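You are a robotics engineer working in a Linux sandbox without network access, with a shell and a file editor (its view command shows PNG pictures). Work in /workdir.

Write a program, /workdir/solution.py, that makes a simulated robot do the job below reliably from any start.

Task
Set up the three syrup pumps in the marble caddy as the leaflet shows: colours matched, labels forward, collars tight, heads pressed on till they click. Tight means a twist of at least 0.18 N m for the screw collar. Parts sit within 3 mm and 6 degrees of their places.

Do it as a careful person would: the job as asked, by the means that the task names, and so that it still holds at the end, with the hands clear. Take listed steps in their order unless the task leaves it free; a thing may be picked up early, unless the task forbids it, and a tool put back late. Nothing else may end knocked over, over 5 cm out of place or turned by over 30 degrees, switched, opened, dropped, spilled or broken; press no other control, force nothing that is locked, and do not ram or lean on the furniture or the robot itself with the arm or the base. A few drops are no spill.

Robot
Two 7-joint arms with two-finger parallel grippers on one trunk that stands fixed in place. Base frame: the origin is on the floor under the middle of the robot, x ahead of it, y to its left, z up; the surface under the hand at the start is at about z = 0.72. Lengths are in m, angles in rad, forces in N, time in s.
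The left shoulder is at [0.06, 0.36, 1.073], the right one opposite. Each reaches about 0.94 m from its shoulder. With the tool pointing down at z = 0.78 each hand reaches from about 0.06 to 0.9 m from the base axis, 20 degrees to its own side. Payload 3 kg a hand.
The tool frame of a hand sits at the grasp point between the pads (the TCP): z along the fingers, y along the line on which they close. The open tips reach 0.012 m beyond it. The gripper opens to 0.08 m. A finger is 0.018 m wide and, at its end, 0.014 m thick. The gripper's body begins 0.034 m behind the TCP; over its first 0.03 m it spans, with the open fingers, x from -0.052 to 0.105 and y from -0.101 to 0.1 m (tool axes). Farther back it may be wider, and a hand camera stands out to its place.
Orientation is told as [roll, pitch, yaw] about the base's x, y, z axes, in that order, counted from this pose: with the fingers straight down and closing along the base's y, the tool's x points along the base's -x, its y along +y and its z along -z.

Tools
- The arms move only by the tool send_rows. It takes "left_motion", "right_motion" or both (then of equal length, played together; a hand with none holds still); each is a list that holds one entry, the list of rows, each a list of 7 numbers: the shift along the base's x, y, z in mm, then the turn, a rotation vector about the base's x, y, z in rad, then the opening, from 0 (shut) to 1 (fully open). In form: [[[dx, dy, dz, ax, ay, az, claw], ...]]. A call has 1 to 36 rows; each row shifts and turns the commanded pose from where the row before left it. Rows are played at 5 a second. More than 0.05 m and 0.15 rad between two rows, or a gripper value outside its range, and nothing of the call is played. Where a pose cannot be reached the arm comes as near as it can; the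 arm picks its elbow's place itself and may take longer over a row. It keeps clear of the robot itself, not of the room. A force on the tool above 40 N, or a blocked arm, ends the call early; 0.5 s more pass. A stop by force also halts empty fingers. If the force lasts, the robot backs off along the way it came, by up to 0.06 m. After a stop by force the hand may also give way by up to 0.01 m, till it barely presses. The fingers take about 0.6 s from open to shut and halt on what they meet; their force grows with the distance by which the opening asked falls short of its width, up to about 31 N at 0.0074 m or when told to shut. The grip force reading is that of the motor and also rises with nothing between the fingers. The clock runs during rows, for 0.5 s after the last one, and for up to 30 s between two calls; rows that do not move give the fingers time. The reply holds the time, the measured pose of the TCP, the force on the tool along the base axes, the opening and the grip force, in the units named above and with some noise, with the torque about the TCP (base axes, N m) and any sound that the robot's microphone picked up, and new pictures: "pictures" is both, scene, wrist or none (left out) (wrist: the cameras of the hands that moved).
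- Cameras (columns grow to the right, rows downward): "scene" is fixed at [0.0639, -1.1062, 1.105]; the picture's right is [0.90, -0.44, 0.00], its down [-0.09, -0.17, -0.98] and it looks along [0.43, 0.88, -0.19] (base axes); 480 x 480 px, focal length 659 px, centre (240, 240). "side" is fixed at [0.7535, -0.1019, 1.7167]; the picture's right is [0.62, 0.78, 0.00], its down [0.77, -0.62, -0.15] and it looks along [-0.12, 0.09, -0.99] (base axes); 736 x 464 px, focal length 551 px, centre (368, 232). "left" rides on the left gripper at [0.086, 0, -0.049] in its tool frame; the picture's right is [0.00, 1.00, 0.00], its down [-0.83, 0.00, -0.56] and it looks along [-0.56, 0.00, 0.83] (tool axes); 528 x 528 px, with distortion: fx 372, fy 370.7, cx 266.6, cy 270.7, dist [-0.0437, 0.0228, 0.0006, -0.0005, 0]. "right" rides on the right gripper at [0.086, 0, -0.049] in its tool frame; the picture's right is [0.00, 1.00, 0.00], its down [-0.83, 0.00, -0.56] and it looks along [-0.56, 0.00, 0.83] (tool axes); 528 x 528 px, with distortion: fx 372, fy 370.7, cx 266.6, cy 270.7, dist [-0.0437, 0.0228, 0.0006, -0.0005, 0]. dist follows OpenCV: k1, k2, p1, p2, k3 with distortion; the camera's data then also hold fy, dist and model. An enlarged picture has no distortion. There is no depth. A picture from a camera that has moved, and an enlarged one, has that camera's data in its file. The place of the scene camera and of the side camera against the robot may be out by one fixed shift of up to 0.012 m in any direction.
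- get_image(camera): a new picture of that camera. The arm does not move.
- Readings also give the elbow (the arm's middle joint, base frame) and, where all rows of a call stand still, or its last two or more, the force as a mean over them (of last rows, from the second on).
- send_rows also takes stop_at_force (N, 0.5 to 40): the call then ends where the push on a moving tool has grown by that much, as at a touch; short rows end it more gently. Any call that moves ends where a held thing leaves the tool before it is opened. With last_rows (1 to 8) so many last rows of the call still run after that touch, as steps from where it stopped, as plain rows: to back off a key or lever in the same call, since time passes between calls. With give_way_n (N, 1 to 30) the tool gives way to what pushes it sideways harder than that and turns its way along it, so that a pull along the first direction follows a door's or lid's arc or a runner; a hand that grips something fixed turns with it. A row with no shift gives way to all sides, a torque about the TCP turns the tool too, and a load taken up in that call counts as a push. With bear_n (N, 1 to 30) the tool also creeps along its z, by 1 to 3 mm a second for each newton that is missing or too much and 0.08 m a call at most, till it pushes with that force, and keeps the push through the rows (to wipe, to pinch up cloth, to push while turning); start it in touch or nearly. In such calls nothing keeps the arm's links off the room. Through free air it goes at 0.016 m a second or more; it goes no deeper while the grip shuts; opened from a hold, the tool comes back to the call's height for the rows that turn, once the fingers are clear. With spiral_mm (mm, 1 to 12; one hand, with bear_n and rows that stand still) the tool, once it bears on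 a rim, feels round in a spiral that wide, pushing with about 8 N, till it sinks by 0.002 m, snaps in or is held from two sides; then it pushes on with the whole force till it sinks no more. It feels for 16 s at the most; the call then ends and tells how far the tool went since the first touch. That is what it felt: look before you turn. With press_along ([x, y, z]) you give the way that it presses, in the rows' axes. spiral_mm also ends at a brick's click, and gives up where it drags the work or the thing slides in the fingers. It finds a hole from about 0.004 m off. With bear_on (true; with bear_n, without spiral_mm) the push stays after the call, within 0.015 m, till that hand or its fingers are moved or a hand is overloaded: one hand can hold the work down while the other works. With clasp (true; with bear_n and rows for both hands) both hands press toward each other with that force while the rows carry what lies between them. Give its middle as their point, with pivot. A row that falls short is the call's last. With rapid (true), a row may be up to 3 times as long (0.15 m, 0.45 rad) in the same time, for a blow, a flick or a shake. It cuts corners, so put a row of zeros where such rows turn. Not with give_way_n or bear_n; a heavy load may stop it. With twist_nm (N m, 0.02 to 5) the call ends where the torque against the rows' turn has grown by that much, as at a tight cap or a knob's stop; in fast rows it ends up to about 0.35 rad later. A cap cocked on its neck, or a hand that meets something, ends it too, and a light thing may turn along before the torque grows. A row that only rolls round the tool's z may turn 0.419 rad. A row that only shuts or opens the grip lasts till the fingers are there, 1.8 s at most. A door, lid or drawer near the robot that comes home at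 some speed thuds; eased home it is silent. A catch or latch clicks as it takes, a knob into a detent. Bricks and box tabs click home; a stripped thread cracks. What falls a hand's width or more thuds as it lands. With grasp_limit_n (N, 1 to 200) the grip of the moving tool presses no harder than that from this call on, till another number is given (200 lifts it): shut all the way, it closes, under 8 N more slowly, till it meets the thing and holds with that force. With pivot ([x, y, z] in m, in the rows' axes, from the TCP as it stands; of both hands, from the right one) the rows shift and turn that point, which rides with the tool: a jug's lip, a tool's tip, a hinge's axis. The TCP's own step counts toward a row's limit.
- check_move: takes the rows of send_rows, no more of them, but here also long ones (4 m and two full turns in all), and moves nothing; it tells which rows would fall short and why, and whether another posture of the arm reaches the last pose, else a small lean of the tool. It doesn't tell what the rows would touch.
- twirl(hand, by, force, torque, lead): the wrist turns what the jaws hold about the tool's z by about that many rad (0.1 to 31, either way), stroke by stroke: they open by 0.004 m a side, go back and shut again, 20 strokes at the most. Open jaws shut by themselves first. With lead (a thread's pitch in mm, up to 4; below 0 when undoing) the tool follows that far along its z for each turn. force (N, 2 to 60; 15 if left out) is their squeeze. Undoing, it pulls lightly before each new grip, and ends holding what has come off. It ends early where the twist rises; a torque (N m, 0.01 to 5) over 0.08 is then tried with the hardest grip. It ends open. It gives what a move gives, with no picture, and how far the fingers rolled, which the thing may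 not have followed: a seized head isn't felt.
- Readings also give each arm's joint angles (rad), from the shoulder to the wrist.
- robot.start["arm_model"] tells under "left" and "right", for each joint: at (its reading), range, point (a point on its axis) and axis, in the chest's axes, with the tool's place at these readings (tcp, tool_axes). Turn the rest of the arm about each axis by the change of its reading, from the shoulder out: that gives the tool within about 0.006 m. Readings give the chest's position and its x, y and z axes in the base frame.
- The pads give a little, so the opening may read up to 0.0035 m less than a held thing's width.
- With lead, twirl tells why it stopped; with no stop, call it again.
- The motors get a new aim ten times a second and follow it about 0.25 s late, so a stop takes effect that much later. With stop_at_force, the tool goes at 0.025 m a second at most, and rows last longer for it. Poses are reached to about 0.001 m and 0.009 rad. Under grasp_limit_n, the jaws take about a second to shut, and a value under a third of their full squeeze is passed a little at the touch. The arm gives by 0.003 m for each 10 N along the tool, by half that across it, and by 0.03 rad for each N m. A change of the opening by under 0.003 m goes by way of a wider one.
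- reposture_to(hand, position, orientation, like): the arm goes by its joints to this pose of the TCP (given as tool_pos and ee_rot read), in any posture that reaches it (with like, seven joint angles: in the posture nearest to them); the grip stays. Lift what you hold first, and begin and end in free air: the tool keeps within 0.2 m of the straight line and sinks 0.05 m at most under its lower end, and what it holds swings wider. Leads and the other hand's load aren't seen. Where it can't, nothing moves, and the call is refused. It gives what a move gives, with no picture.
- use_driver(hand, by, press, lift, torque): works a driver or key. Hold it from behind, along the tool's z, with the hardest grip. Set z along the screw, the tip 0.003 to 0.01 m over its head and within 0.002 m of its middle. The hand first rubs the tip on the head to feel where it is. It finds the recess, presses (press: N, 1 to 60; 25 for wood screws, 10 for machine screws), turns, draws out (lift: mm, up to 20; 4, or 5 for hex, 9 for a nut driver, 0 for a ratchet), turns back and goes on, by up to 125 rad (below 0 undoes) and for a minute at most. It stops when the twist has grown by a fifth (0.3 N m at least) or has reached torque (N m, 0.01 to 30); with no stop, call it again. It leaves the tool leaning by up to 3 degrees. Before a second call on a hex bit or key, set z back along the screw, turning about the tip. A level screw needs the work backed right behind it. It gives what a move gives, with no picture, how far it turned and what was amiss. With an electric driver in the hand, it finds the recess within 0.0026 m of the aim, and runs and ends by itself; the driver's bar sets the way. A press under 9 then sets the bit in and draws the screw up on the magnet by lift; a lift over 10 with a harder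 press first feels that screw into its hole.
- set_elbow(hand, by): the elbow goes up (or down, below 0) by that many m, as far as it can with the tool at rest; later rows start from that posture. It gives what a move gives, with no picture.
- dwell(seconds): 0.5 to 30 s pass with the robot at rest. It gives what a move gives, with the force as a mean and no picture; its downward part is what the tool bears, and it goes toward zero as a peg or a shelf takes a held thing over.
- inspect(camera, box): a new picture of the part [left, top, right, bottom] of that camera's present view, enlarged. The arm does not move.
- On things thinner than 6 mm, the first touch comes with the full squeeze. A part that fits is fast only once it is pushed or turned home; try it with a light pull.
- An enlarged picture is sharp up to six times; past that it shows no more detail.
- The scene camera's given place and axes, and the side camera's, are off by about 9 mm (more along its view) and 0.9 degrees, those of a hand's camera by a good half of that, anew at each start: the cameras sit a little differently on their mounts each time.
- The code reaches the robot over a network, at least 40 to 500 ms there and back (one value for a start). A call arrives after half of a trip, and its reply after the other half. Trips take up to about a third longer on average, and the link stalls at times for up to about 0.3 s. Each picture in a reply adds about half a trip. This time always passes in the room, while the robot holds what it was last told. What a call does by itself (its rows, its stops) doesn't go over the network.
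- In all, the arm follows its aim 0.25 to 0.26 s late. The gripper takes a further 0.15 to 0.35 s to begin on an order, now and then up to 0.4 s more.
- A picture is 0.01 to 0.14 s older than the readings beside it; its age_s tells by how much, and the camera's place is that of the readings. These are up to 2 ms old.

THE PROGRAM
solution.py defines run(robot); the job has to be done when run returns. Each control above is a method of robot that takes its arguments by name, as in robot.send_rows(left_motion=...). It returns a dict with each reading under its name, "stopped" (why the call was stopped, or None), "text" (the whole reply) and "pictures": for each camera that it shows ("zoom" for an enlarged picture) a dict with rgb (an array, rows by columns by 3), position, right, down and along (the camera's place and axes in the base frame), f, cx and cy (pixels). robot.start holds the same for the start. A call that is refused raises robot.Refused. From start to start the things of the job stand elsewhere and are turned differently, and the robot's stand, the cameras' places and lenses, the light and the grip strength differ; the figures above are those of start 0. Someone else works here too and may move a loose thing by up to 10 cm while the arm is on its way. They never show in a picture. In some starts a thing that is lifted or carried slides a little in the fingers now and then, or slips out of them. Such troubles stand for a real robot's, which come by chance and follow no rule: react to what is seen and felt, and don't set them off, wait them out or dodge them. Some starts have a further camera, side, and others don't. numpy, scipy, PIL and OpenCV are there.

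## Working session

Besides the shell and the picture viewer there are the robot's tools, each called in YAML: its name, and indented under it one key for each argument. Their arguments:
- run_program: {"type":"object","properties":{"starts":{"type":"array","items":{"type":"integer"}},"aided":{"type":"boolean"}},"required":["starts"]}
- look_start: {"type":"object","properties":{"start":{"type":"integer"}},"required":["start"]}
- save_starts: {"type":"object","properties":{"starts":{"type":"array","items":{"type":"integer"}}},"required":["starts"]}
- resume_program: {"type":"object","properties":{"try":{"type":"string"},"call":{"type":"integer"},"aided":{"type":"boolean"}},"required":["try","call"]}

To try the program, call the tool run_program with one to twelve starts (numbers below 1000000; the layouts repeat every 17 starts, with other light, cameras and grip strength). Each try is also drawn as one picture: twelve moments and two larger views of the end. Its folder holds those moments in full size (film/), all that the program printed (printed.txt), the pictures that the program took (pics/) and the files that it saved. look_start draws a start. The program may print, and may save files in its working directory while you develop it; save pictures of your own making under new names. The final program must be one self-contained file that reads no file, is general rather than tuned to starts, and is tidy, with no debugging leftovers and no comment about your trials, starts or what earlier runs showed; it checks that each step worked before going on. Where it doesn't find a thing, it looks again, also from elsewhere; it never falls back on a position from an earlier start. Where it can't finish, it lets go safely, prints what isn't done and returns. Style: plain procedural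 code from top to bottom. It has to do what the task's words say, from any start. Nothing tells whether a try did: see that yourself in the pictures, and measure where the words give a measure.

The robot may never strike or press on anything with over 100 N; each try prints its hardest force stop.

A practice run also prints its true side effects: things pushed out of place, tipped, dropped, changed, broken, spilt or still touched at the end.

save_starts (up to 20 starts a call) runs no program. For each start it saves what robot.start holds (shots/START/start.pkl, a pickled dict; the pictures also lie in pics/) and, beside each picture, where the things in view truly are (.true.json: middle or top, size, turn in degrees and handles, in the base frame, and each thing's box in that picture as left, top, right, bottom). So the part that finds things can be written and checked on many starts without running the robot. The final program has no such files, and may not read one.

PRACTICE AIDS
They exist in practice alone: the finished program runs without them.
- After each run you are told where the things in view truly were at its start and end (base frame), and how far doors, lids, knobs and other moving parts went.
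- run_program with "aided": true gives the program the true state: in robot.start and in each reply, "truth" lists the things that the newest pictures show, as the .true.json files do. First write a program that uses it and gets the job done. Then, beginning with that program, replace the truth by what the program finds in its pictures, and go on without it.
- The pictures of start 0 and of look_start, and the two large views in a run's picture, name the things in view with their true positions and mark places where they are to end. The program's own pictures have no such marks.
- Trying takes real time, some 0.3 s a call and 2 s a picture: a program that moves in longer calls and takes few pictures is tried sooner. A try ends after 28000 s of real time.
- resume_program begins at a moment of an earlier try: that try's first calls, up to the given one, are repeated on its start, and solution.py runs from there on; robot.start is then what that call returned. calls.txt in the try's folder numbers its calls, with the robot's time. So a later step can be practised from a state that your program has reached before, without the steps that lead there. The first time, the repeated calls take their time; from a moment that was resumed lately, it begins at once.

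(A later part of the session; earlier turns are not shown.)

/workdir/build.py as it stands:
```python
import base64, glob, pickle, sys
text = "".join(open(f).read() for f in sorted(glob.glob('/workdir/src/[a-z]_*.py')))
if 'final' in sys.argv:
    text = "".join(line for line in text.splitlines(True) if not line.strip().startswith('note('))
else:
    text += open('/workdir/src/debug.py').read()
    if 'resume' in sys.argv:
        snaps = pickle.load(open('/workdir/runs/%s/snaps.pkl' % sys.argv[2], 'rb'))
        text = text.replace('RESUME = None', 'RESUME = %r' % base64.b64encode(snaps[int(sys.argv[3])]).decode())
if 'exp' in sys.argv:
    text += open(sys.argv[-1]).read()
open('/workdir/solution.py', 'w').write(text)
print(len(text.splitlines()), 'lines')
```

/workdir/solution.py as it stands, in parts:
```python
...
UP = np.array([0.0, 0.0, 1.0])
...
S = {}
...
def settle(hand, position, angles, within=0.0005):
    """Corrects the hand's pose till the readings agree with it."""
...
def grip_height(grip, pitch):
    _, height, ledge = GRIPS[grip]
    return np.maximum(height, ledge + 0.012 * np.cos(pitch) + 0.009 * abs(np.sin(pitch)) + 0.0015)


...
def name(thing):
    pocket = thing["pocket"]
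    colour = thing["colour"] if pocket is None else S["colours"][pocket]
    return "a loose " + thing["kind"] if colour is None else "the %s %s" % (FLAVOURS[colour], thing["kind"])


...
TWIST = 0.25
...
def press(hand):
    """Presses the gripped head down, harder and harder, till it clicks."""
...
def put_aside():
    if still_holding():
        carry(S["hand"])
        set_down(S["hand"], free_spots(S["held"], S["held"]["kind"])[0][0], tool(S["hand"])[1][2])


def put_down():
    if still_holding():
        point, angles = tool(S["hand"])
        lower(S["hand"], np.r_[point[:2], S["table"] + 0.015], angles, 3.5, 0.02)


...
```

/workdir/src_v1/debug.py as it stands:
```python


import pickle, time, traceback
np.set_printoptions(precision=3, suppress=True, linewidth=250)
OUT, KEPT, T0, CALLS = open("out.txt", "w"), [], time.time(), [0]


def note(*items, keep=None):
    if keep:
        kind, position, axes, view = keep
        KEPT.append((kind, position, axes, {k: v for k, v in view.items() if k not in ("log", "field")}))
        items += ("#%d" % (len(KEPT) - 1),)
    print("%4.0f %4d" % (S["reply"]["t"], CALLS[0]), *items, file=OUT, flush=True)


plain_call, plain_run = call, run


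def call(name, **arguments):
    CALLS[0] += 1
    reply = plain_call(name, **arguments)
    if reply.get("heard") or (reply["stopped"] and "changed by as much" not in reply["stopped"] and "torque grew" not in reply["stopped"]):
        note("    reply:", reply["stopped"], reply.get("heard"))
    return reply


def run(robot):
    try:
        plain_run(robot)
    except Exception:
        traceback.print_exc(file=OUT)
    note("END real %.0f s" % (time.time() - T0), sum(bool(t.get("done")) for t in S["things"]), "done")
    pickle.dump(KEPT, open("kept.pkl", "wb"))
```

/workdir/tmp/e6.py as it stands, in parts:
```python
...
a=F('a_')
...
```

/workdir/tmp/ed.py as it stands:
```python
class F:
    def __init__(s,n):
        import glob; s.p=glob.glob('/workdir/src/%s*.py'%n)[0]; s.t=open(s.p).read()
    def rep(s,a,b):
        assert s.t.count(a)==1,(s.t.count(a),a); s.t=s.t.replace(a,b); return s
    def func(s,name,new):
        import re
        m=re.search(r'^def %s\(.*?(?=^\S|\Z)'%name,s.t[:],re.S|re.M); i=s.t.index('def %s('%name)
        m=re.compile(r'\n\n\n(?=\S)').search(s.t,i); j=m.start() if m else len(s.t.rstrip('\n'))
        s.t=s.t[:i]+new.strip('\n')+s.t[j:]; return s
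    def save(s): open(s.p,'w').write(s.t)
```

```bash
cd /workdir/tmp; grep -hE "stroke|press " ../runs/037_start95/out.txt | cut -c1-230 | tail -14; cat > e13.py <<'EOF'
from ed import F
F('a_').rep('''the hand then puts down what it holds, the table is surveyed anew and the job goes on from there.
''','''the hand then puts down what it holds, the table is surveyed anew, whatever has fallen over is set upright again and
the job goes on from there.
''').save()
F('f_').rep('''            settle(hand, collar["p"] + UP * grip_height("collar", pitch), np.array([0, pitch, first]), 0.0008)
''','''            settle(hand, collar["p"] + UP * grip_height("collar", pitch), np.array([0, pitch, first]), 0.0008)
    print("%s holds a twist of %.2f N m" % (name(collar), S["reply"][hand + "_ft_torque"][2]))
''').rep('''        if "snap" in heard or "click" in heard:
''','''        if "snap" in heard or "click" in heard:
            print(name(head) + " has clicked home")
''').rep('def press(hand):','def press(hand, head):').rep('            press(hand)\n','            press(hand, head)\n').rep('iter(next_to_clear, None), 15)','iter(next_to_clear, None), 20)').rep('''def put_aside():
''','''def put_aside():
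    """Sets what the hand still holds down on a free spot."""
''').rep('''def put_down():
''','''def put_down():
    """Lowers what the hand still holds till it rests on something."""
''').save()
EOF
python e13.py; cd ..; python build.py final; awk 'length>120{print FILENAME": "FNR": "length}' solution.py; grep -n "note\|truth\|open(\|pickle" solution.py; python -m pyflakes solution.py 2>&1 | head; python -c "import solution"; rm -rf __pycache__
```

```text
1207  590   stroke 12.73 None [-0.558  0.056 17.636] [-0.4, 0.5, 3.2] [0.21, 0.08, 0.12]
1216  595   stroke 12.79 stopped in row 2 (right hand): the torque grew by the amount asked; the commanded pose is now the measured one [-0.779  0.128 17.748] [0.3, 0.6, 0.5] [0.05, -0.07, -0.01]
1221  599   stroke 12.88 stopped in row 5 (right hand): the torque grew by the amount asked; the commanded pose is now the measured one [-0.49   0.164 17.974] [-0.3, -0.1, -0.7] [-0.03, 0.0, 0.01]
1297  637   stroke 2.12 None [ 0.299 -0.631 16.869] [-0.5, -0.4, 2.4] [0.06, 0.03, -0.02]
1308  641   stroke 4.25 None [ 0.149 -0.116 16.481] [2.1, 0.1, 2.8] [-0.13, -0.15, 0.03]
1320  646   stroke 6.37 None [ 0.575  0.042 17.199] [0.2, -0.3, 4.3] [-0.11, -0.14, 0.03]
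1332  650   stroke 8.49 None [ 0.187 -0.379 16.31 ] [0.8, 1.0, 2.0] [-0.04, -0.09, 0.01]
1344  655   stroke 10.62 None [ 0.294  0.311 17.523] [1.8, 0.0, 1.7] [-0.04, -0.11, 0.02]
1355  659   stroke 12.74 None [-0.053 -0.145 16.739] [2.3, -1.0, 4.5] [0.0, -0.05, 0.19]
1363  663   stroke 12.79 stopped in row 2 (right hand): the torque grew by the amount asked; the commanded pose is now the measured one [-0.027 -0.172 16.753] [0.6, 0.0, 1.4] [0.01, -0.02, -0.05]
1368  667   stroke 12.86 stopped in row 4 (right hand): the torque grew by the amount asked; the commanded pose is now the measured one [-0.413  0.114 16.775] [-0.9, -0.4, -0.6] [0.02, 0.02, 0.07]
1459  713   press 17 snap z 178.9 [-3.2, -2.5, 17.7]
1540  754   press 17 snap z 179.0 [-3.2, -3.1, 16.5]
1609  791   press 17 snap z 178.8 [-3.3, -1.6, 17.2]
1763 lines
python3.13: No module named pyflakes
```

```bash
cd /workdir/tmp; export OMP_NUM_THREADS=1 OPENBLAS_NUM_THREADS=1; (timeout 400 python t9.py 1 3 4 5 > o1.txt 2>&1 & timeout 400 python t9.py 6 9 10 13 > o2.txt 2>&1; wait); cat o1.txt o2.txt | cut -c1-420
```

```text
1 19s  <r 4.2l+4 @0.45,0.04> <b 1.3l-2 @0.41,0.13> <b 2.6 @0.41,-0.11> <r 6.7l+5 @0.53,0.01> <c 3.0l+2 @0.58,-0.11> |B -0.2 0.1 0.1 |R 0.0 0.0 -0.4 |P 0.5 0.5 0.5 |C 0.0 -0.4 0.5r-2 |H 0.2 1.5l-1 <h 1.9r-3 @0.55,-0.11> 0.1
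3 11s  |B <b 2.8 @0.41,0.09> 2.1r-3 1.8l-2 2.0r-1 |R 2.5r-3 0.4r-1 <r 3.8r-1 @0.50,-0.10> 2.0l-2 |P 3.5l-3 2.2l-2 4.3r-3 |C 1.8l-2 0.4r-1 <c 9.3r+6 @0.62,-0.05> 2.1r-3 |H 2.0r-3 2.5l-2 0.4r-1
4 20s  <b 1.1r-2 @0.41,-0.14> <h 3.6r-1 @0.41,0.06> |B -0.3 -0.4 0.2 |R -0.4 -0.4 1.2 |P 0.7 0.5 1.5 |C -0.4 0.1 0.1 |H -0.3 4.0r-1 <s 8.0r-4 @0.46,-0.21> -0.4
5 15s  <c 2.2r+2 @0.48,-0.04> |B 0.1 -0.1r-1 0.6 |R -0.4 -0.4 0.1 |P 0.6 0.5 1.6l-2 |C -0.4 -0.4 0.1 |H -0.3 -0.3 <s 6.5r-1 @0.48,-0.20> -0.4
6 17s  <h 4.0r+2 @0.52,0.10> <r 2.9r+4 @0.42,0.18> <c 2.6r+2 @0.41,-0.27> |B -0.3 <b 3.4l-4 @0.41,-0.08> -0.4 <b 4.3l+4 @0.41,-0.08> -0.4 |R -0.4 0.0 0.1 |P 0.5 0.9l-2 3.3l-3 |C -0.4 -0.4 -0.1r-1 |H -0.4 -0.3 -0.3
9 18s  <b 1.0r-1 @0.41,-0.16> <b 1.3 @0.41,0.15> <b 4.3l+3 @0.55,0.09> <r 8.2r+6 @0.41,-0.32> |B -0.4 -0.0r-1 -0.4 |R -0.4 -0.4 0.9r-1 |P 0.5 0.5 0.5 |C -0.4 -0.4 2.2r-2 |H 1.3r-1 1.7r-1 <s 3.4r-2 @0.48,-0.19> -0.4
10 16s  <h 0.9r-1 @0.46,-0.20> <b 2.8l-4 @0.41,-0.09> <c 6.5l+5 @0.41,0.17> |B -0.4 -0.4 -0.2r-1 |R -0.4 -0.4 -0.2 |P 1.7l-2 0.5 0.5 |C -0.4 0.0 -0.4 |H -0.3 0.2 1.4
13 17s  <r 2.1r-2 @0.39,-0.11> |B 0.2 0.0r-1 0.7l-1 |R 0.1 -0.4 1.6r-1 |P 0.5 0.8l-1 0.5 |C -0.1r-1 0.0 0.2 |H -0.3 <s 5.1r-3 @0.54,-0.06> -0.1r-1 <s 8.5r-4 @0.54,-0.06> 0.0
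```

```bash
cd /workdir/tmp; cat > e14.py <<'EOF'
from ed import F
F('f_').rep('''    print("%s holds a twist of %.2f N m" % (name(collar), S["reply"][hand + "_ft_torque"][2]))
''','''    print("%s has twice stopped the hand at %.2f N m" % (name(collar), TWIST))
''').save()
EOF
python e14.py; cd ..; python build.py final; awk 'length>120{print FILENAME": "FNR": "length}' solution.py; grep -n "note\|truth\|open(\|pickle" solution.py; python - <<'EOF'
import ast,builtins,re
t=open('/workdir/solution.py').read(); m=ast.parse(t)
top=set()
for n in m.body:
    if isinstance(n,(ast.FunctionDef,ast.ClassDef)): top.add(n.name)
    elif isinstance(n,ast.Assign):
        for x in n.targets: top|={y.id for y in ast.walk(x) if isinstance(y,ast.Name)}
    elif isinstance(n,(ast.Import,ast.ImportFrom)): top|={(a.asname or a.name) for a in n.names}
print('unused',[k for k in top if len(re.findall(r'\b%s\b'%k,t))<2])
for n in m.body:
    if isinstance(n,ast.FunctionDef):
        st={y.id for y in ast.walk(n) if isinstance(y,ast.Name) and isinstance(y.ctx,ast.Store)}|{y.arg for y in ast.walk(n) if isinstance(y,ast.arg)}|{y.name for y in ast.walk(n) if isinstance(y,(ast.FunctionDef,ast.ExceptHandler)) and y is not n}
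        ld={y.id for y in ast.walk(n) if isinstance(y,ast.Name) and isinstance(y.ctx,ast.Load)}
        u=ld-st-top-set(dir(builtins)); w=st-ld-{'_',None}
        if u or w: print(n.name,'undefined',u,'unused',w)
EOF
ls runs | tail -3; rm -rf src_v7; cp -r src src_v7; sed -n '/^def tighten/,$p' solution.py
```

```text
1763 lines
unused ['run']
041_start14
041_start15
042_start0
def tighten(collar):
    """Screws a collar down stroke by stroke, till a slow stroke with a fresh grip meets the twist asked."""
    hand, pitch, first, last = best_stroke(collar)
    reach_round(hand, collar, np.array([0, pitch, first]))
    turned, tight = 0.0, 0
    while tight < 2:
        if turned > 24:
            raise Trouble(name(collar) + " doesn't get tight")
        shut_on(hand, collar, "collar")
        yaw = tool(hand)[1][2]
        if tight:
            stop = swivel(hand, max(last - yaw, -0.8), 0.03, twist_nm=TWIST)["stopped"]
        else:
            stop = swivel(hand, last - yaw, 0.12, PITCH_OF_THREAD, twist_nm=TWIST)["stopped"]
        point, angles = tool(hand)
        turned += yaw - angles[2]
        if stop and "torque" not in stop:
            raise Trouble("the hand met something while turning " + name(collar))
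        tight = tight + 1 if stop else 0
        height = collar["p"][2] - PITCH_OF_THREAD * (yaw - angles[2]) / (2 * np.pi)
        collar["p"] = np.r_[(collar["p"] + point)[:2] / 2, max(height, S["table"] + DONE["collar"])]
        if tight < 2:
            set_jaws(hand, GRIPS["collar"][0] + 0.012)
            swivel(hand, first - angles[2], 0.14)
            settle(hand, collar["p"] + UP * grip_height("collar", pitch), np.array([0, pitch, first]), 0.0008)
    print("%s has twice stopped the hand at %.2f N m" % (name(collar), TWIST))
    see_seated(collar, let_go(hand))


def see_seated(thing, views):
    """Makes sure by its height that a collar or a head is right down."""
    kind = thing["kind"]
    thing["p"][2] = S["table"] + DONE[kind]
    position, _, score = refit(thing, views, 0.001, 0.003)
    if score < PRESENT or position[2] > thing["p"][2] + 0.003:
        thing["p"][2] = S["table"] + REST[kind]
        raise Trouble(name(thing) + " isn't right down")
    confirm(thing, views, 0.0015)


def press(hand, head):
    """Presses the gripped head down, harder and harder, till it clicks."""
    for force in (17, 23, 30):
        heard = str(send(hand, STILL * 8, bear_n=force, press_along=DOWNWARD).get("heard"))
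        if "snap" in heard or "click" in heard:
            print(name(head) + " has clicked home")
            break
    send(hand, STILL * 4, bear_n=2, press_along=DOWNWARD)


def askew(head):
    return wrap(heading(head["R"]) - heading(S["caddy"]["R"]))


def press_on(head):
    """Grips a head on its stem square to its spout, turns the spout to the front and presses the head home."""
    costs = site_costs("head", head["p"], outside(head["pocket"])) + 6 * np.cos(YAWS - heading(head["R"])) ** 2
    costs[HANDS.index(S["hand"] or "right")] -= 1
    h, i, j = np.unravel_index(costs.argmin(), costs.shape)
    if costs.min() == np.inf:
        raise Trouble("there is no room to press " + name(head))
    hand = HANDS[h]
    for limit in np.radians((3, 4, 5.5)):
        reach_round(hand, head, np.array([0, PITCHES[i], unwind(hand, head["p"], YAWS[j])]))
        shut_on(hand, head, "head")
        yaw = tool(hand)[1][2]
        swivel(hand, -askew(head), 0.03, twist_nm=0.12)
        head["R"] = spin(tool(hand)[1][2] - yaw) @ head["R"]
        if head["p"][2] > S["table"] + DONE["head"] + 0.002:
            press(hand, head)
        see_seated(head, let_go(hand))
        if abs(askew(head)) < limit:
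            return
    raise Trouble(name(head) + " doesn't face forward")


def fit_part(hand, pocket, yaw):
    thing = S["held"]
    kind = thing["kind"]
    insert(hand, pocket, yaw)
    thing["pocket"] = pocket
    views = let_go(hand)
    thing["p"][2] = S["table"] + REST[kind]
    confirm(thing, views, 0.002)


def transfer(thing, plan):
    """Takes a part and brings it to a free spot or into its place."""
    if plan["cost"] == np.inf:
        raise Trouble("there is no room to take " + name(thing))
    if not take(thing, plan):
        return
    if "pocket" in plan:
        fit_part(plan["hand"], plan["pocket"], plan["place_yaw"])
    elif "righting" not in plan:
        thing["moves"] += 1
        set_down(plan["hand"], plan["spot"], plan["place_yaw"])
    elif thing["kind"] in UPTURNED:
        hand_over(plan["hand"], plan["spot"], plan["place_yaw"])
    else:
        (set_down if thing["kind"] == "bottle" else tip_over)(plan["hand"], plan["spot"], plan["place_yaw"])
        take_stock()


def is_done(kind, pocket):
    return placed(kind, pocket) and (kind not in FASTENED or placed(kind, pocket)["fast"])


def do_job():
    """Takes stock, clears away what would get out of reach, and then works through the steps."""
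    take_stock()
    for thing, plan in itertools.islice(iter(next_to_clear, None), 20):
        transfer(thing, plan)
    for kind in STEPS:
        for _ in range(20):
            for pocket in range(3):
                if placed(kind, pocket) and not is_done(kind, pocket):
                    (tighten if kind == "collar" else press_on)(placed(kind, pocket))
                    placed(kind, pocket)["fast"] = True
            if not empty_pockets(kind):
                break
            transfer(*next_transfer(kind))


def still_holding():
    return S["held"] and look(S["hand"])["width"] > GRIPS[S["hold"]["grip"]][0] - 0.006


def put_back():
    """Brings what the hand still holds back to where it was taken."""
    if still_holding():
        hand, (point, angles) = S["hand"], S["hold"]["origin"]
        carry(hand)
        travel(hand, point + UP * (LIFT.get(S["hold"]["grip"], 0.02) + SLIDE), angles)
        lower(hand, point, angles, 3.5, 0.008)


def put_aside():
    """Sets what the hand still holds down on a free spot."""
    if still_holding():
        carry(S["hand"])
        set_down(S["hand"], free_spots(S["held"], S["held"]["kind"])[0][0], tool(S["hand"])[1][2])


def put_down():
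    """Lowers what the hand still holds till it rests on something."""
    if still_holding():
        point, angles = tool(S["hand"])
        lower(S["hand"], np.r_[point[:2], S["table"] + 0.015], angles, 3.5, 0.02)


def withdraw():
    """Lets go and lifts the hand clear."""
    hand, S["held"] = S["hand"], None
    if hand:
        if S["claw"][hand] == 0:
            set_jaws(hand, S["reply"][hand + "_gripper_width"] + JAW_ROOM)
        rise(hand, max(S["table"] + 0.25 - tool(hand)[0][2], 0.01))


def attempt(step):
    """Runs a step; tells whether it went through."""
    try:
        step()
    except (Trouble, S["robot"].Refused, ValueError, LookupError, cv2.error) as trouble:
        print(trouble)
        return False
    return True


def run(robot):
    S.update(robot=robot, reply=robot.start, claw=dict.fromkeys(HANDS, 1.0), hand="left", held=None, hold=None,
             mount=dict.fromkeys(HANDS, np.zeros(6)), table=0.72, things=[], caddy=None, colours=None,
             clutter=np.zeros((0, 3)), extent=None, surveys=0)
    for _ in range(ROUNDS):
        if attempt(do_job):
            break
        if not attempt(put_back) and not attempt(put_aside):
            attempt(put_down)
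        attempt(withdraw)
    attempt(park)
    for kind, pocket in itertools.product(STEPS, range(3)):
        if not is_done(kind, pocket):
            print("not done: the %s in pocket %d" % (kind, pocket + 1))
```

```bash
cd /workdir; python build.py final; md5sum solution.py; cp solution.py tmp/final_v7.py
```

```text
1763 lines
06e0d201835abcde0ae799b122de967f  solution.py
```

run_program:
  starts: [96,97,98,99,100,101,102]

```text
start 96: the program ran to its end; ended at 1823 s after 825 calls; force stops 0; side effects: none; picture: runs/043_start96/film.png
truly, at the start (base frame, m): marble syrup caddy middle [0.683, -0.069, 0.737], turned -88.0 degrees; square chocolate bottle middle [0.752, 0.123, 0.784], turned 143.0 degrees; brown neck ring middle [0.657, 0.123, 0.724], turned -1.0 degrees; syrup pump middle [0.63, 0.203, 0.801], turned -90.0 degrees; square caramel bottle middle [0.78, -0.003, 0.784], turned -2.0 degrees; orange neck ring middle [0.535, -0.276, 0.724], turned 163.0 degrees; syrup pump middle [0.695, 0.203, 0.801], turned -90.0 degrees; square vanilla bottle middle [0.823, -0.081, 0.784], turned -134.0 degrees; yellow neck ring middle [0.58, -0.025, 0.724], turned 1.0 degrees; syrup pump middle [0.76, 0.203, 0.801], turned -90.0 degrees; screw collar middle [0.655, -0.308, 0.729], turned -5.0 degrees; pump head middle [0.827, -0.159, 0.732], turned 37.0 degrees; screw collar middle [0.441, -0.039, 0.729], turned -80.0 degrees; pump head middle [0.57, -0.342, 0.732], turned -70.0 degrees; screw collar middle [0.827, -0.328, 0.729], turned 76.0 degrees; pump head middle [0.778, -0.254, 0.732], turned 13.0 degrees
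truly, at the end (base frame, m): marble syrup caddy middle [0.683, -0.069, 0.737], turned -89.0 degrees; square chocolate bottle middle [0.681, 0.015, 0.794], turned -90.0 degrees; brown neck ring middle [0.681, 0.016, 0.834], turned -18.0 degrees; syrup pump middle [0.681, 0.016, 0.819], turned -107.0 degrees; square caramel bottle middle [0.683, -0.069, 0.794], turned -90.0 degrees; orange neck ring middle [0.683, -0.07, 0.834], turned 156.0 degrees; syrup pump middle [0.684, -0.069, 0.819], turned -113.0 degrees; square vanilla bottle middle [0.686, -0.154, 0.794], turned -90.0 degrees; yellow neck ring middle [0.685, -0.154, 0.834], turned 59.0 degrees; syrup pump middle [0.686, -0.154, 0.819], turned -125.0 degrees; screw collar middle [0.686, -0.154, 0.853], turned 85.0 degrees; pump head middle [0.668, 0.015, 0.89], turned -88.0 degrees; screw collar middle [0.681, 0.015, 0.853], turned -77.0 degrees; pump head middle [0.671, -0.07, 0.89], turned -88.0 degrees; screw collar middle [0.683, -0.069, 0.853], turned 104.0 degrees; pump head middle [0.673, -0.155, 0.89], turned -88.0 degrees
the chocolate collar has twice stopped the hand at 0.25 N m
the vanilla collar has twice stopped the hand at 0.25 N m
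the caramel collar has twice stopped the hand at 0.25 N m
the chocolate head has clicked home
the vanilla head has clicked home
the caramel head has clicked home

start 97: the program ran to its end; ended at 1589 s after 819 calls; force stops 0; side effects: none; picture: runs/043_start97/film.png
truly, at the start (base frame, m): marble syrup caddy middle [0.658, 0.02, 0.737], turned -95.0 degrees; square chocolate bottle middle [0.766, 0.105, 0.784], turned -141.0 degrees; brown neck ring middle [0.476, -0.018, 0.724], turned 96.0 degrees; syrup pump middle [0.53, 0.24, 0.801], turned -95.0 degrees; square caramel bottle middle [0.796, 0.205, 0.784], turned -132.0 degrees; orange neck ring middle [0.448, 0.08, 0.724], turned -65.0 degrees; syrup pump middle [0.595, 0.234, 0.801], turned -95.0 degrees; square vanilla bottle middle [0.488, 0.15, 0.784], turned -176.0 degrees; yellow neck ring middle [0.556, 0.116, 0.724], turned 163.0 degrees; syrup pump middle [0.659, 0.229, 0.801], turned -95.0 degrees; screw collar middle [0.542, -0.076, 0.729], turned -158.0 degrees; pump head middle [0.445, -0.136, 0.732], turned 50.0 degrees; screw collar middle [0.562, -0.196, 0.729], turned -111.0 degrees; pump head middle [0.763, -0.217, 0.732], turned -68.0 degrees; screw collar middle [0.745, -0.034, 0.729], turned 92.0 degrees; pump head middle [0.645, -0.172, 0.732], turned 129.0 degrees
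truly, at the end (base frame, m): marble syrup caddy middle [0.658, 0.02, 0.737], turned -95.0 degrees; square chocolate bottle middle [0.665, 0.105, 0.794], turned -96.0 degrees; brown neck ring middle [0.664, 0.105, 0.834], turned 126.0 degrees; syrup pump middle [0.658, 0.021, 0.819], turned -133.0 degrees; square caramel bottle middle [0.658, 0.02, 0.794], turned -96.0 degrees; orange neck ring middle [0.657, 0.02, 0.834], turned -62.0 degrees; syrup pump middle [0.652, -0.065, 0.819], turned -160.0 degrees; square vanilla bottle middle [0.651, -0.065, 0.794], turned -97.0 degrees; yellow neck ring middle [0.651, -0.064, 0.834], turned 131.0 degrees; syrup pump middle [0.665, 0.105, 0.819], turned -137.0 degrees; screw collar middle [0.658, 0.02, 0.853], turned -125.0 degrees; pump head middle [0.639, -0.064, 0.89], turned -94.0 degrees; screw collar middle [0.651, -0.065, 0.853], turned -119.0 degrees; pump head middle [0.646, 0.022, 0.89], turned -95.0 degrees; screw collar middle [0.665, 0.105, 0.853], turned 153.0 degrees; pump head middle [0.652, 0.106, 0.89], turned -94.0 degrees
the chocolate collar has twice stopped the hand at 0.25 N m
the vanilla collar has twice stopped the hand at 0.25 N m
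the caramel collar has twice stopped the hand at 0.25 N m
the chocolate head has clicked home
the vanilla head has clicked home
the caramel head has clicked home

start 98: the program ran to its end; ended at 2361 s after 929 calls; force stops 0; side effects: none; picture: runs/043_start98/film.png
truly, at the start (base frame, m): marble syrup caddy middle [0.701, 0.052, 0.737], turned 99.0 degrees; square chocolate bottle middle [0.81, 0.253, 0.784], turned 29.0 degrees; brown neck ring middle [0.522, -0.196, 0.724], turned 161.0 degrees; syrup pump middle [0.581, 0.229, 0.801], turned -88.0 degrees; square caramel bottle middle [0.389, 0.145, 0.784], turned -175.0 degrees; orange neck ring middle [0.785, -0.126, 0.724], turned -27.0 degrees; syrup pump middle [0.646, 0.231, 0.801], turned -88.0 degrees; square vanilla bottle middle [0.563, -0.059, 0.784], turned 47.0 degrees; yellow neck ring middle [0.591, 0.129, 0.724], turned -111.0 degrees; syrup pump middle [0.711, 0.234, 0.801], turned -88.0 degrees; screw collar middle [0.592, -0.272, 0.729], turned 61.0 degrees; pump head middle [0.872, -0.261, 0.732], turned 33.0 degrees; screw collar middle [0.416, 0.06, 0.729], turned 83.0 degrees; pump head middle [0.568, 0.043, 0.732], turned -44.0 degrees; screw collar middle [0.713, -0.185, 0.729], turned -129.0 degrees; pump head middle [0.68, -0.316, 0.732], turned 112.0 degrees
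truly, at the end (base frame, m): marble syrup caddy middle [0.701, 0.052, 0.737], turned 99.0 degrees; square chocolate bottle middle [0.715, -0.032, 0.794], turned 97.0 degrees; brown neck ring middle [0.715, -0.032, 0.834], turned 163.0 degrees; syrup pump middle [0.714, -0.032, 0.819], turned -81.0 degrees; square caramel bottle middle [0.702, 0.052, 0.794], turned 97.0 degrees; orange neck ring middle [0.701, 0.052, 0.834], turned 36.0 degrees; syrup pump middle [0.702, 0.052, 0.819], turned -104.0 degrees; square vanilla bottle middle [0.689, 0.136, 0.794], turned 97.0 degrees; yellow neck ring middle [0.689, 0.136, 0.834], turned 24.0 degrees; syrup pump middle [0.688, 0.136, 0.819], turned -72.0 degrees; screw collar middle [0.702, 0.052, 0.853], turned 157.0 degrees; pump head middle [0.701, 0.138, 0.89], turned 99.0 degrees; screw collar middle [0.689, 0.136, 0.853], turned 91.0 degrees; pump head middle [0.727, -0.03, 0.89], turned 99.0 degrees; screw collar middle [0.715, -0.032, 0.853], turned -132.0 degrees; pump head middle [0.714, 0.054, 0.89], turned 99.0 degrees
the vanilla ring isn't where it was
stopped in row 1 (left hand): the held thing left the tool; the commanded pose is now the measured one
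the chocolate collar has twice stopped the hand at 0.25 N m
the vanilla collar has twice stopped the hand at 0.25 N m
the caramel collar has twice stopped the hand at 0.25 N m
the chocolate head has clicked home
the caramel head has clicked home
the vanilla head has clicked home

start 99: the program ran to its end; ended at 1546 s after 802 calls; force stops 0; side effects: none; picture: runs/043_start99/film.png
truly, at the start (base frame, m): marble syrup caddy middle [0.655, -0.055, 0.737], turned -90.0 degrees; square chocolate bottle middle [0.558, 0.049, 0.784], turned 16.0 degrees; brown neck ring middle [0.386, -0.329, 0.724], turned -154.0 degrees; syrup pump middle [0.604, 0.173, 0.801], turned -89.0 degrees; square caramel bottle middle [0.757, -0.052, 0.784], turned 28.0 degrees; orange neck ring middle [0.418, 0.055, 0.724], turned -79.0 degrees; syrup pump middle [0.669, 0.174, 0.801], turned -89.0 degrees; square vanilla bottle middle [0.766, 0.044, 0.784], turned -67.0 degrees; yellow neck ring middle [0.468, 0.133, 0.724], turned 132.0 degrees; syrup pump middle [0.734, 0.175, 0.801], turned -89.0 degrees; screw collar middle [0.551, -0.252, 0.729], turned -73.0 degrees; pump head middle [0.597, -0.328, 0.732], turned 165.0 degrees; screw collar middle [0.774, -0.149, 0.729], turned 91.0 degrees; pump head middle [0.487, -0.175, 0.732], turned -167.0 degrees; screw collar middle [0.576, -0.056, 0.729], turned 47.0 degrees; pump head middle [0.692, -0.336, 0.732], turned -52.0 degrees
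truly, at the end (base frame, m): marble syrup caddy middle [0.655, -0.055, 0.737], turned -90.0 degrees; square chocolate bottle middle [0.655, 0.031, 0.794], turned -92.0 degrees; brown neck ring middle [0.655, 0.031, 0.834], turned -135.0 degrees; syrup pump middle [0.656, 0.03, 0.819], turned -103.0 degrees; square caramel bottle middle [0.655, -0.055, 0.794], turned -92.0 degrees; orange neck ring middle [0.655, -0.054, 0.834], turned -101.0 degrees; syrup pump middle [0.655, -0.139, 0.819], turned -108.0 degrees; square vanilla bottle middle [0.655, -0.14, 0.794], turned -92.0 degrees; yellow neck ring middle [0.656, -0.14, 0.834], turned 130.0 degrees; syrup pump middle [0.655, -0.054, 0.819], turned -111.0 degrees; screw collar middle [0.655, 0.031, 0.853], turned -88.0 degrees; pump head middle [0.643, -0.14, 0.89], turned -89.0 degrees; screw collar middle [0.655, -0.055, 0.853], turned 118.0 degrees; pump head middle [0.643, 0.03, 0.89], turned -89.0 degrees; screw collar middle [0.655, -0.14, 0.853], turned 84.0 degrees; pump head middle [0.643, -0.054, 0.89], turned -89.0 degrees
the caramel collar has twice stopped the hand at 0.25 N m
the chocolate collar has twice stopped the hand at 0.25 N m
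the vanilla collar has twice stopped the hand at 0.25 N m
the chocolate head has clicked home
the caramel head has clicked home
the vanilla head has clicked home

start 100: the program ran to its end; ended at 1652 s after 756 calls; force stops 0; side effects: none; picture: runs/043_start100/film.png
truly, at the start (base frame, m): marble syrup caddy middle [0.619, -0.014, 0.737], turned -92.0 degrees; square chocolate bottle middle [0.73, 0.031, 0.784], turned 96.0 degrees; brown neck ring middle [0.471, 0.184, 0.724], turned 91.0 degrees; syrup pump middle [0.552, 0.252, 0.801], turned -92.0 degrees; square caramel bottle middle [0.737, -0.037, 0.784], turned 171.0 degrees; orange neck ring middle [0.745, -0.125, 0.724], turned 137.0 degrees; syrup pump middle [0.617, 0.249, 0.801], turned -92.0 degrees; square vanilla bottle middle [0.43, 0.0, 0.784], turned -90.0 degrees; yellow neck ring middle [0.524, 0.044, 0.724], turned 24.0 degrees; syrup pump middle [0.682, 0.247, 0.801], turned -92.0 degrees; screw collar middle [0.672, -0.183, 0.729], turned 17.0 degrees; pump head middle [0.362, -0.054, 0.732], turned -90.0 degrees; screw collar middle [0.765, -0.211, 0.729], turned -157.0 degrees; pump head middle [0.505, -0.172, 0.732], turned 13.0 degrees; screw collar middle [0.605, -0.216, 0.729], turned -90.0 degrees; pump head middle [0.852, -0.299, 0.732], turned 60.0 degrees
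truly, at the end (base frame, m): marble syrup caddy middle [0.619, -0.014, 0.737], turned -92.0 degrees; square chocolate bottle middle [0.622, 0.072, 0.794], turned -94.0 degrees; brown neck ring middle [0.622, 0.072, 0.834], turned 114.0 degrees; syrup pump middle [0.622, 0.072, 0.819], turned -166.0 degrees; square caramel bottle middle [0.619, -0.014, 0.794], turned -95.0 degrees; orange neck ring middle [0.619, -0.013, 0.834], turned 67.0 degrees; syrup pump middle [0.616, -0.098, 0.819], turned -169.0 degrees; square vanilla bottle middle [0.616, -0.099, 0.794], turned -94.0 degrees; yellow neck ring middle [0.616, -0.099, 0.834], turned 89.0 degrees; syrup pump middle [0.619, -0.014, 0.819], turned -145.0 degrees; screw collar middle [0.622, 0.072, 0.853], turned -28.0 degrees; pump head middle [0.61, 0.072, 0.89], turned -91.0 degrees; screw collar middle [0.616, -0.099, 0.853], turned -151.0 degrees; pump head middle [0.604, -0.098, 0.89], turned -92.0 degrees; screw collar middle [0.619, -0.014, 0.853], turned -112.0 degrees; pump head middle [0.607, -0.013, 0.89], turned -91.0 degrees
the caramel collar has twice stopped the hand at 0.25 N m
the vanilla collar has twice stopped the hand at 0.25 N m
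the chocolate collar has twice stopped the hand at 0.25 N m
the vanilla head has clicked home
the chocolate head has clicked home
the caramel head has clicked home

start 101: the program ran to its end; ended at 1532 s after 728 calls; force stops 0; side effects: none; picture: runs/043_start101/film.png
truly, at the start (base frame, m): marble syrup caddy middle [0.635, -0.078, 0.737], turned -87.0 degrees; square chocolate bottle middle [0.461, -0.165, 0.784], turned 10.0 degrees; brown neck ring middle [0.745, -0.171, 0.724], turned 16.0 degrees; syrup pump middle [0.643, 0.198, 0.801], turned -88.0 degrees; square caramel bottle middle [0.491, 0.114, 0.784], turned 92.0 degrees; orange neck ring middle [0.533, -0.264, 0.724], turned -63.0 degrees; syrup pump middle [0.707, 0.2, 0.801], turned -88.0 degrees; square vanilla bottle middle [0.436, 0.003, 0.784], turned 122.0 degrees; yellow neck ring middle [0.375, 0.088, 0.724], turned 147.0 degrees; syrup pump middle [0.772, 0.203, 0.801], turned -88.0 degrees; screw collar middle [0.596, -0.288, 0.729], turned -91.0 degrees; pump head middle [0.736, -0.253, 0.732], turned -52.0 degrees; screw collar middle [0.545, -0.152, 0.729], turned -78.0 degrees; pump head middle [0.422, -0.286, 0.732], turned -131.0 degrees; screw collar middle [0.769, -0.005, 0.729], turned 68.0 degrees; pump head middle [0.554, -0.353, 0.732], turned 80.0 degrees
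truly, at the end (base frame, m): marble syrup caddy middle [0.635, -0.078, 0.737], turned -87.0 degrees; square chocolate bottle middle [0.631, 0.007, 0.794], turned -89.0 degrees; brown neck ring middle [0.631, 0.007, 0.834], turned -41.0 degrees; syrup pump middle [0.631, 0.007, 0.819], turned -130.0 degrees; square caramel bottle middle [0.636, -0.078, 0.794], turned -89.0 degrees; orange neck ring middle [0.635, -0.078, 0.834], turned -25.0 degrees; syrup pump middle [0.636, -0.078, 0.819], turned -141.0 degrees; square vanilla bottle middle [0.64, -0.163, 0.794], turned -89.0 degrees; yellow neck ring middle [0.64, -0.163, 0.834], turned 161.0 degrees; syrup pump middle [0.64, -0.163, 0.819], turned -121.0 degrees; screw collar middle [0.636, -0.078, 0.853], turned -92.0 degrees; pump head middle [0.623, -0.078, 0.89], turned -87.0 degrees; screw collar middle [0.631, 0.007, 0.853], turned -61.0 degrees; pump head middle [0.627, -0.163, 0.89], turned -88.0 degrees; screw collar middle [0.64, -0.163, 0.853], turned 65.0 degrees; pump head middle [0.618, 0.006, 0.89], turned -87.0 degrees
the caramel collar has twice stopped the hand at 0.25 N m
the vanilla collar has twice stopped the hand at 0.25 N m
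the chocolate collar has twice stopped the hand at 0.25 N m
the vanilla head has clicked home
the caramel head has clicked home
the chocolate head has clicked home

start 102: the program ran to its end; ended at 1795 s after 791 calls; force stops 0; side effects: none; picture: runs/043_start102/film.png
truly, at the start (base frame, m): marble syrup caddy middle [0.655, -0.055, 0.737], turned -90.0 degrees; square chocolate bottle middle [0.67, 0.138, 0.784], turned 92.0 degrees; brown neck ring middle [0.467, -0.108, 0.724], turned -105.0 degrees; syrup pump middle [0.58, 0.203, 0.801], turned -90.0 degrees; square caramel bottle middle [0.754, 0.022, 0.784], turned 0.0 degrees; orange neck ring middle [0.54, -0.068, 0.724], turned -141.0 degrees; syrup pump middle [0.645, 0.203, 0.801], turned -90.0 degrees; square vanilla bottle middle [0.503, 0.114, 0.784], turned 60.0 degrees; yellow neck ring middle [0.775, -0.147, 0.724], turned 0.0 degrees; syrup pump middle [0.71, 0.203, 0.801], turned -90.0 degrees; screw collar middle [0.697, -0.318, 0.729], turned -134.0 degrees; pump head middle [0.591, -0.331, 0.732], turned 15.0 degrees; screw collar middle [0.561, -0.241, 0.729], turned -19.0 degrees; pump head middle [0.459, -0.273, 0.732], turned 94.0 degrees; screw collar middle [0.522, 0.002, 0.729], turned -136.0 degrees; pump head middle [0.673, -0.231, 0.732], turned 18.0 degrees
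truly, at the end (base frame, m): marble syrup caddy middle [0.655, -0.055, 0.737], turned -90.0 degrees; square chocolate bottle middle [0.656, 0.031, 0.794], turned -92.0 degrees; brown neck ring middle [0.656, 0.031, 0.834], turned -84.0 degrees; syrup pump middle [0.655, -0.055, 0.819], turned -114.0 degrees; square caramel bottle middle [0.655, -0.055, 0.794], turned -92.0 degrees; orange neck ring middle [0.656, -0.055, 0.834], turned 176.0 degrees; syrup pump middle [0.656, 0.031, 0.819], turned -101.0 degrees; square vanilla bottle middle [0.656, -0.14, 0.794], turned -92.0 degrees; yellow neck ring middle [0.656, -0.14, 0.834], turned 22.0 degrees; syrup pump middle [0.655, -0.14, 0.819], turned -86.0 degrees; screw collar middle [0.655, -0.055, 0.853], turned -14.0 degrees; pump head middle [0.643, 0.031, 0.89], turned -90.0 degrees; screw collar middle [0.656, -0.14, 0.853], turned -29.0 degrees; pump head middle [0.643, -0.055, 0.89], turned -89.0 degrees; screw collar middle [0.656, 0.031, 0.853], turned -139.0 degrees; pump head middle [0.643, -0.14, 0.89], turned -90.0 degrees
the vanilla collar has twice stopped the hand at 0.25 N m
a loose collar isn't where it was
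the chocolate collar has twice stopped the hand at 0.25 N m
the caramel collar has twice stopped the hand at 0.25 N m
the chocolate head has clicked home
the caramel head has clicked home
the vanilla head has clicked home
```

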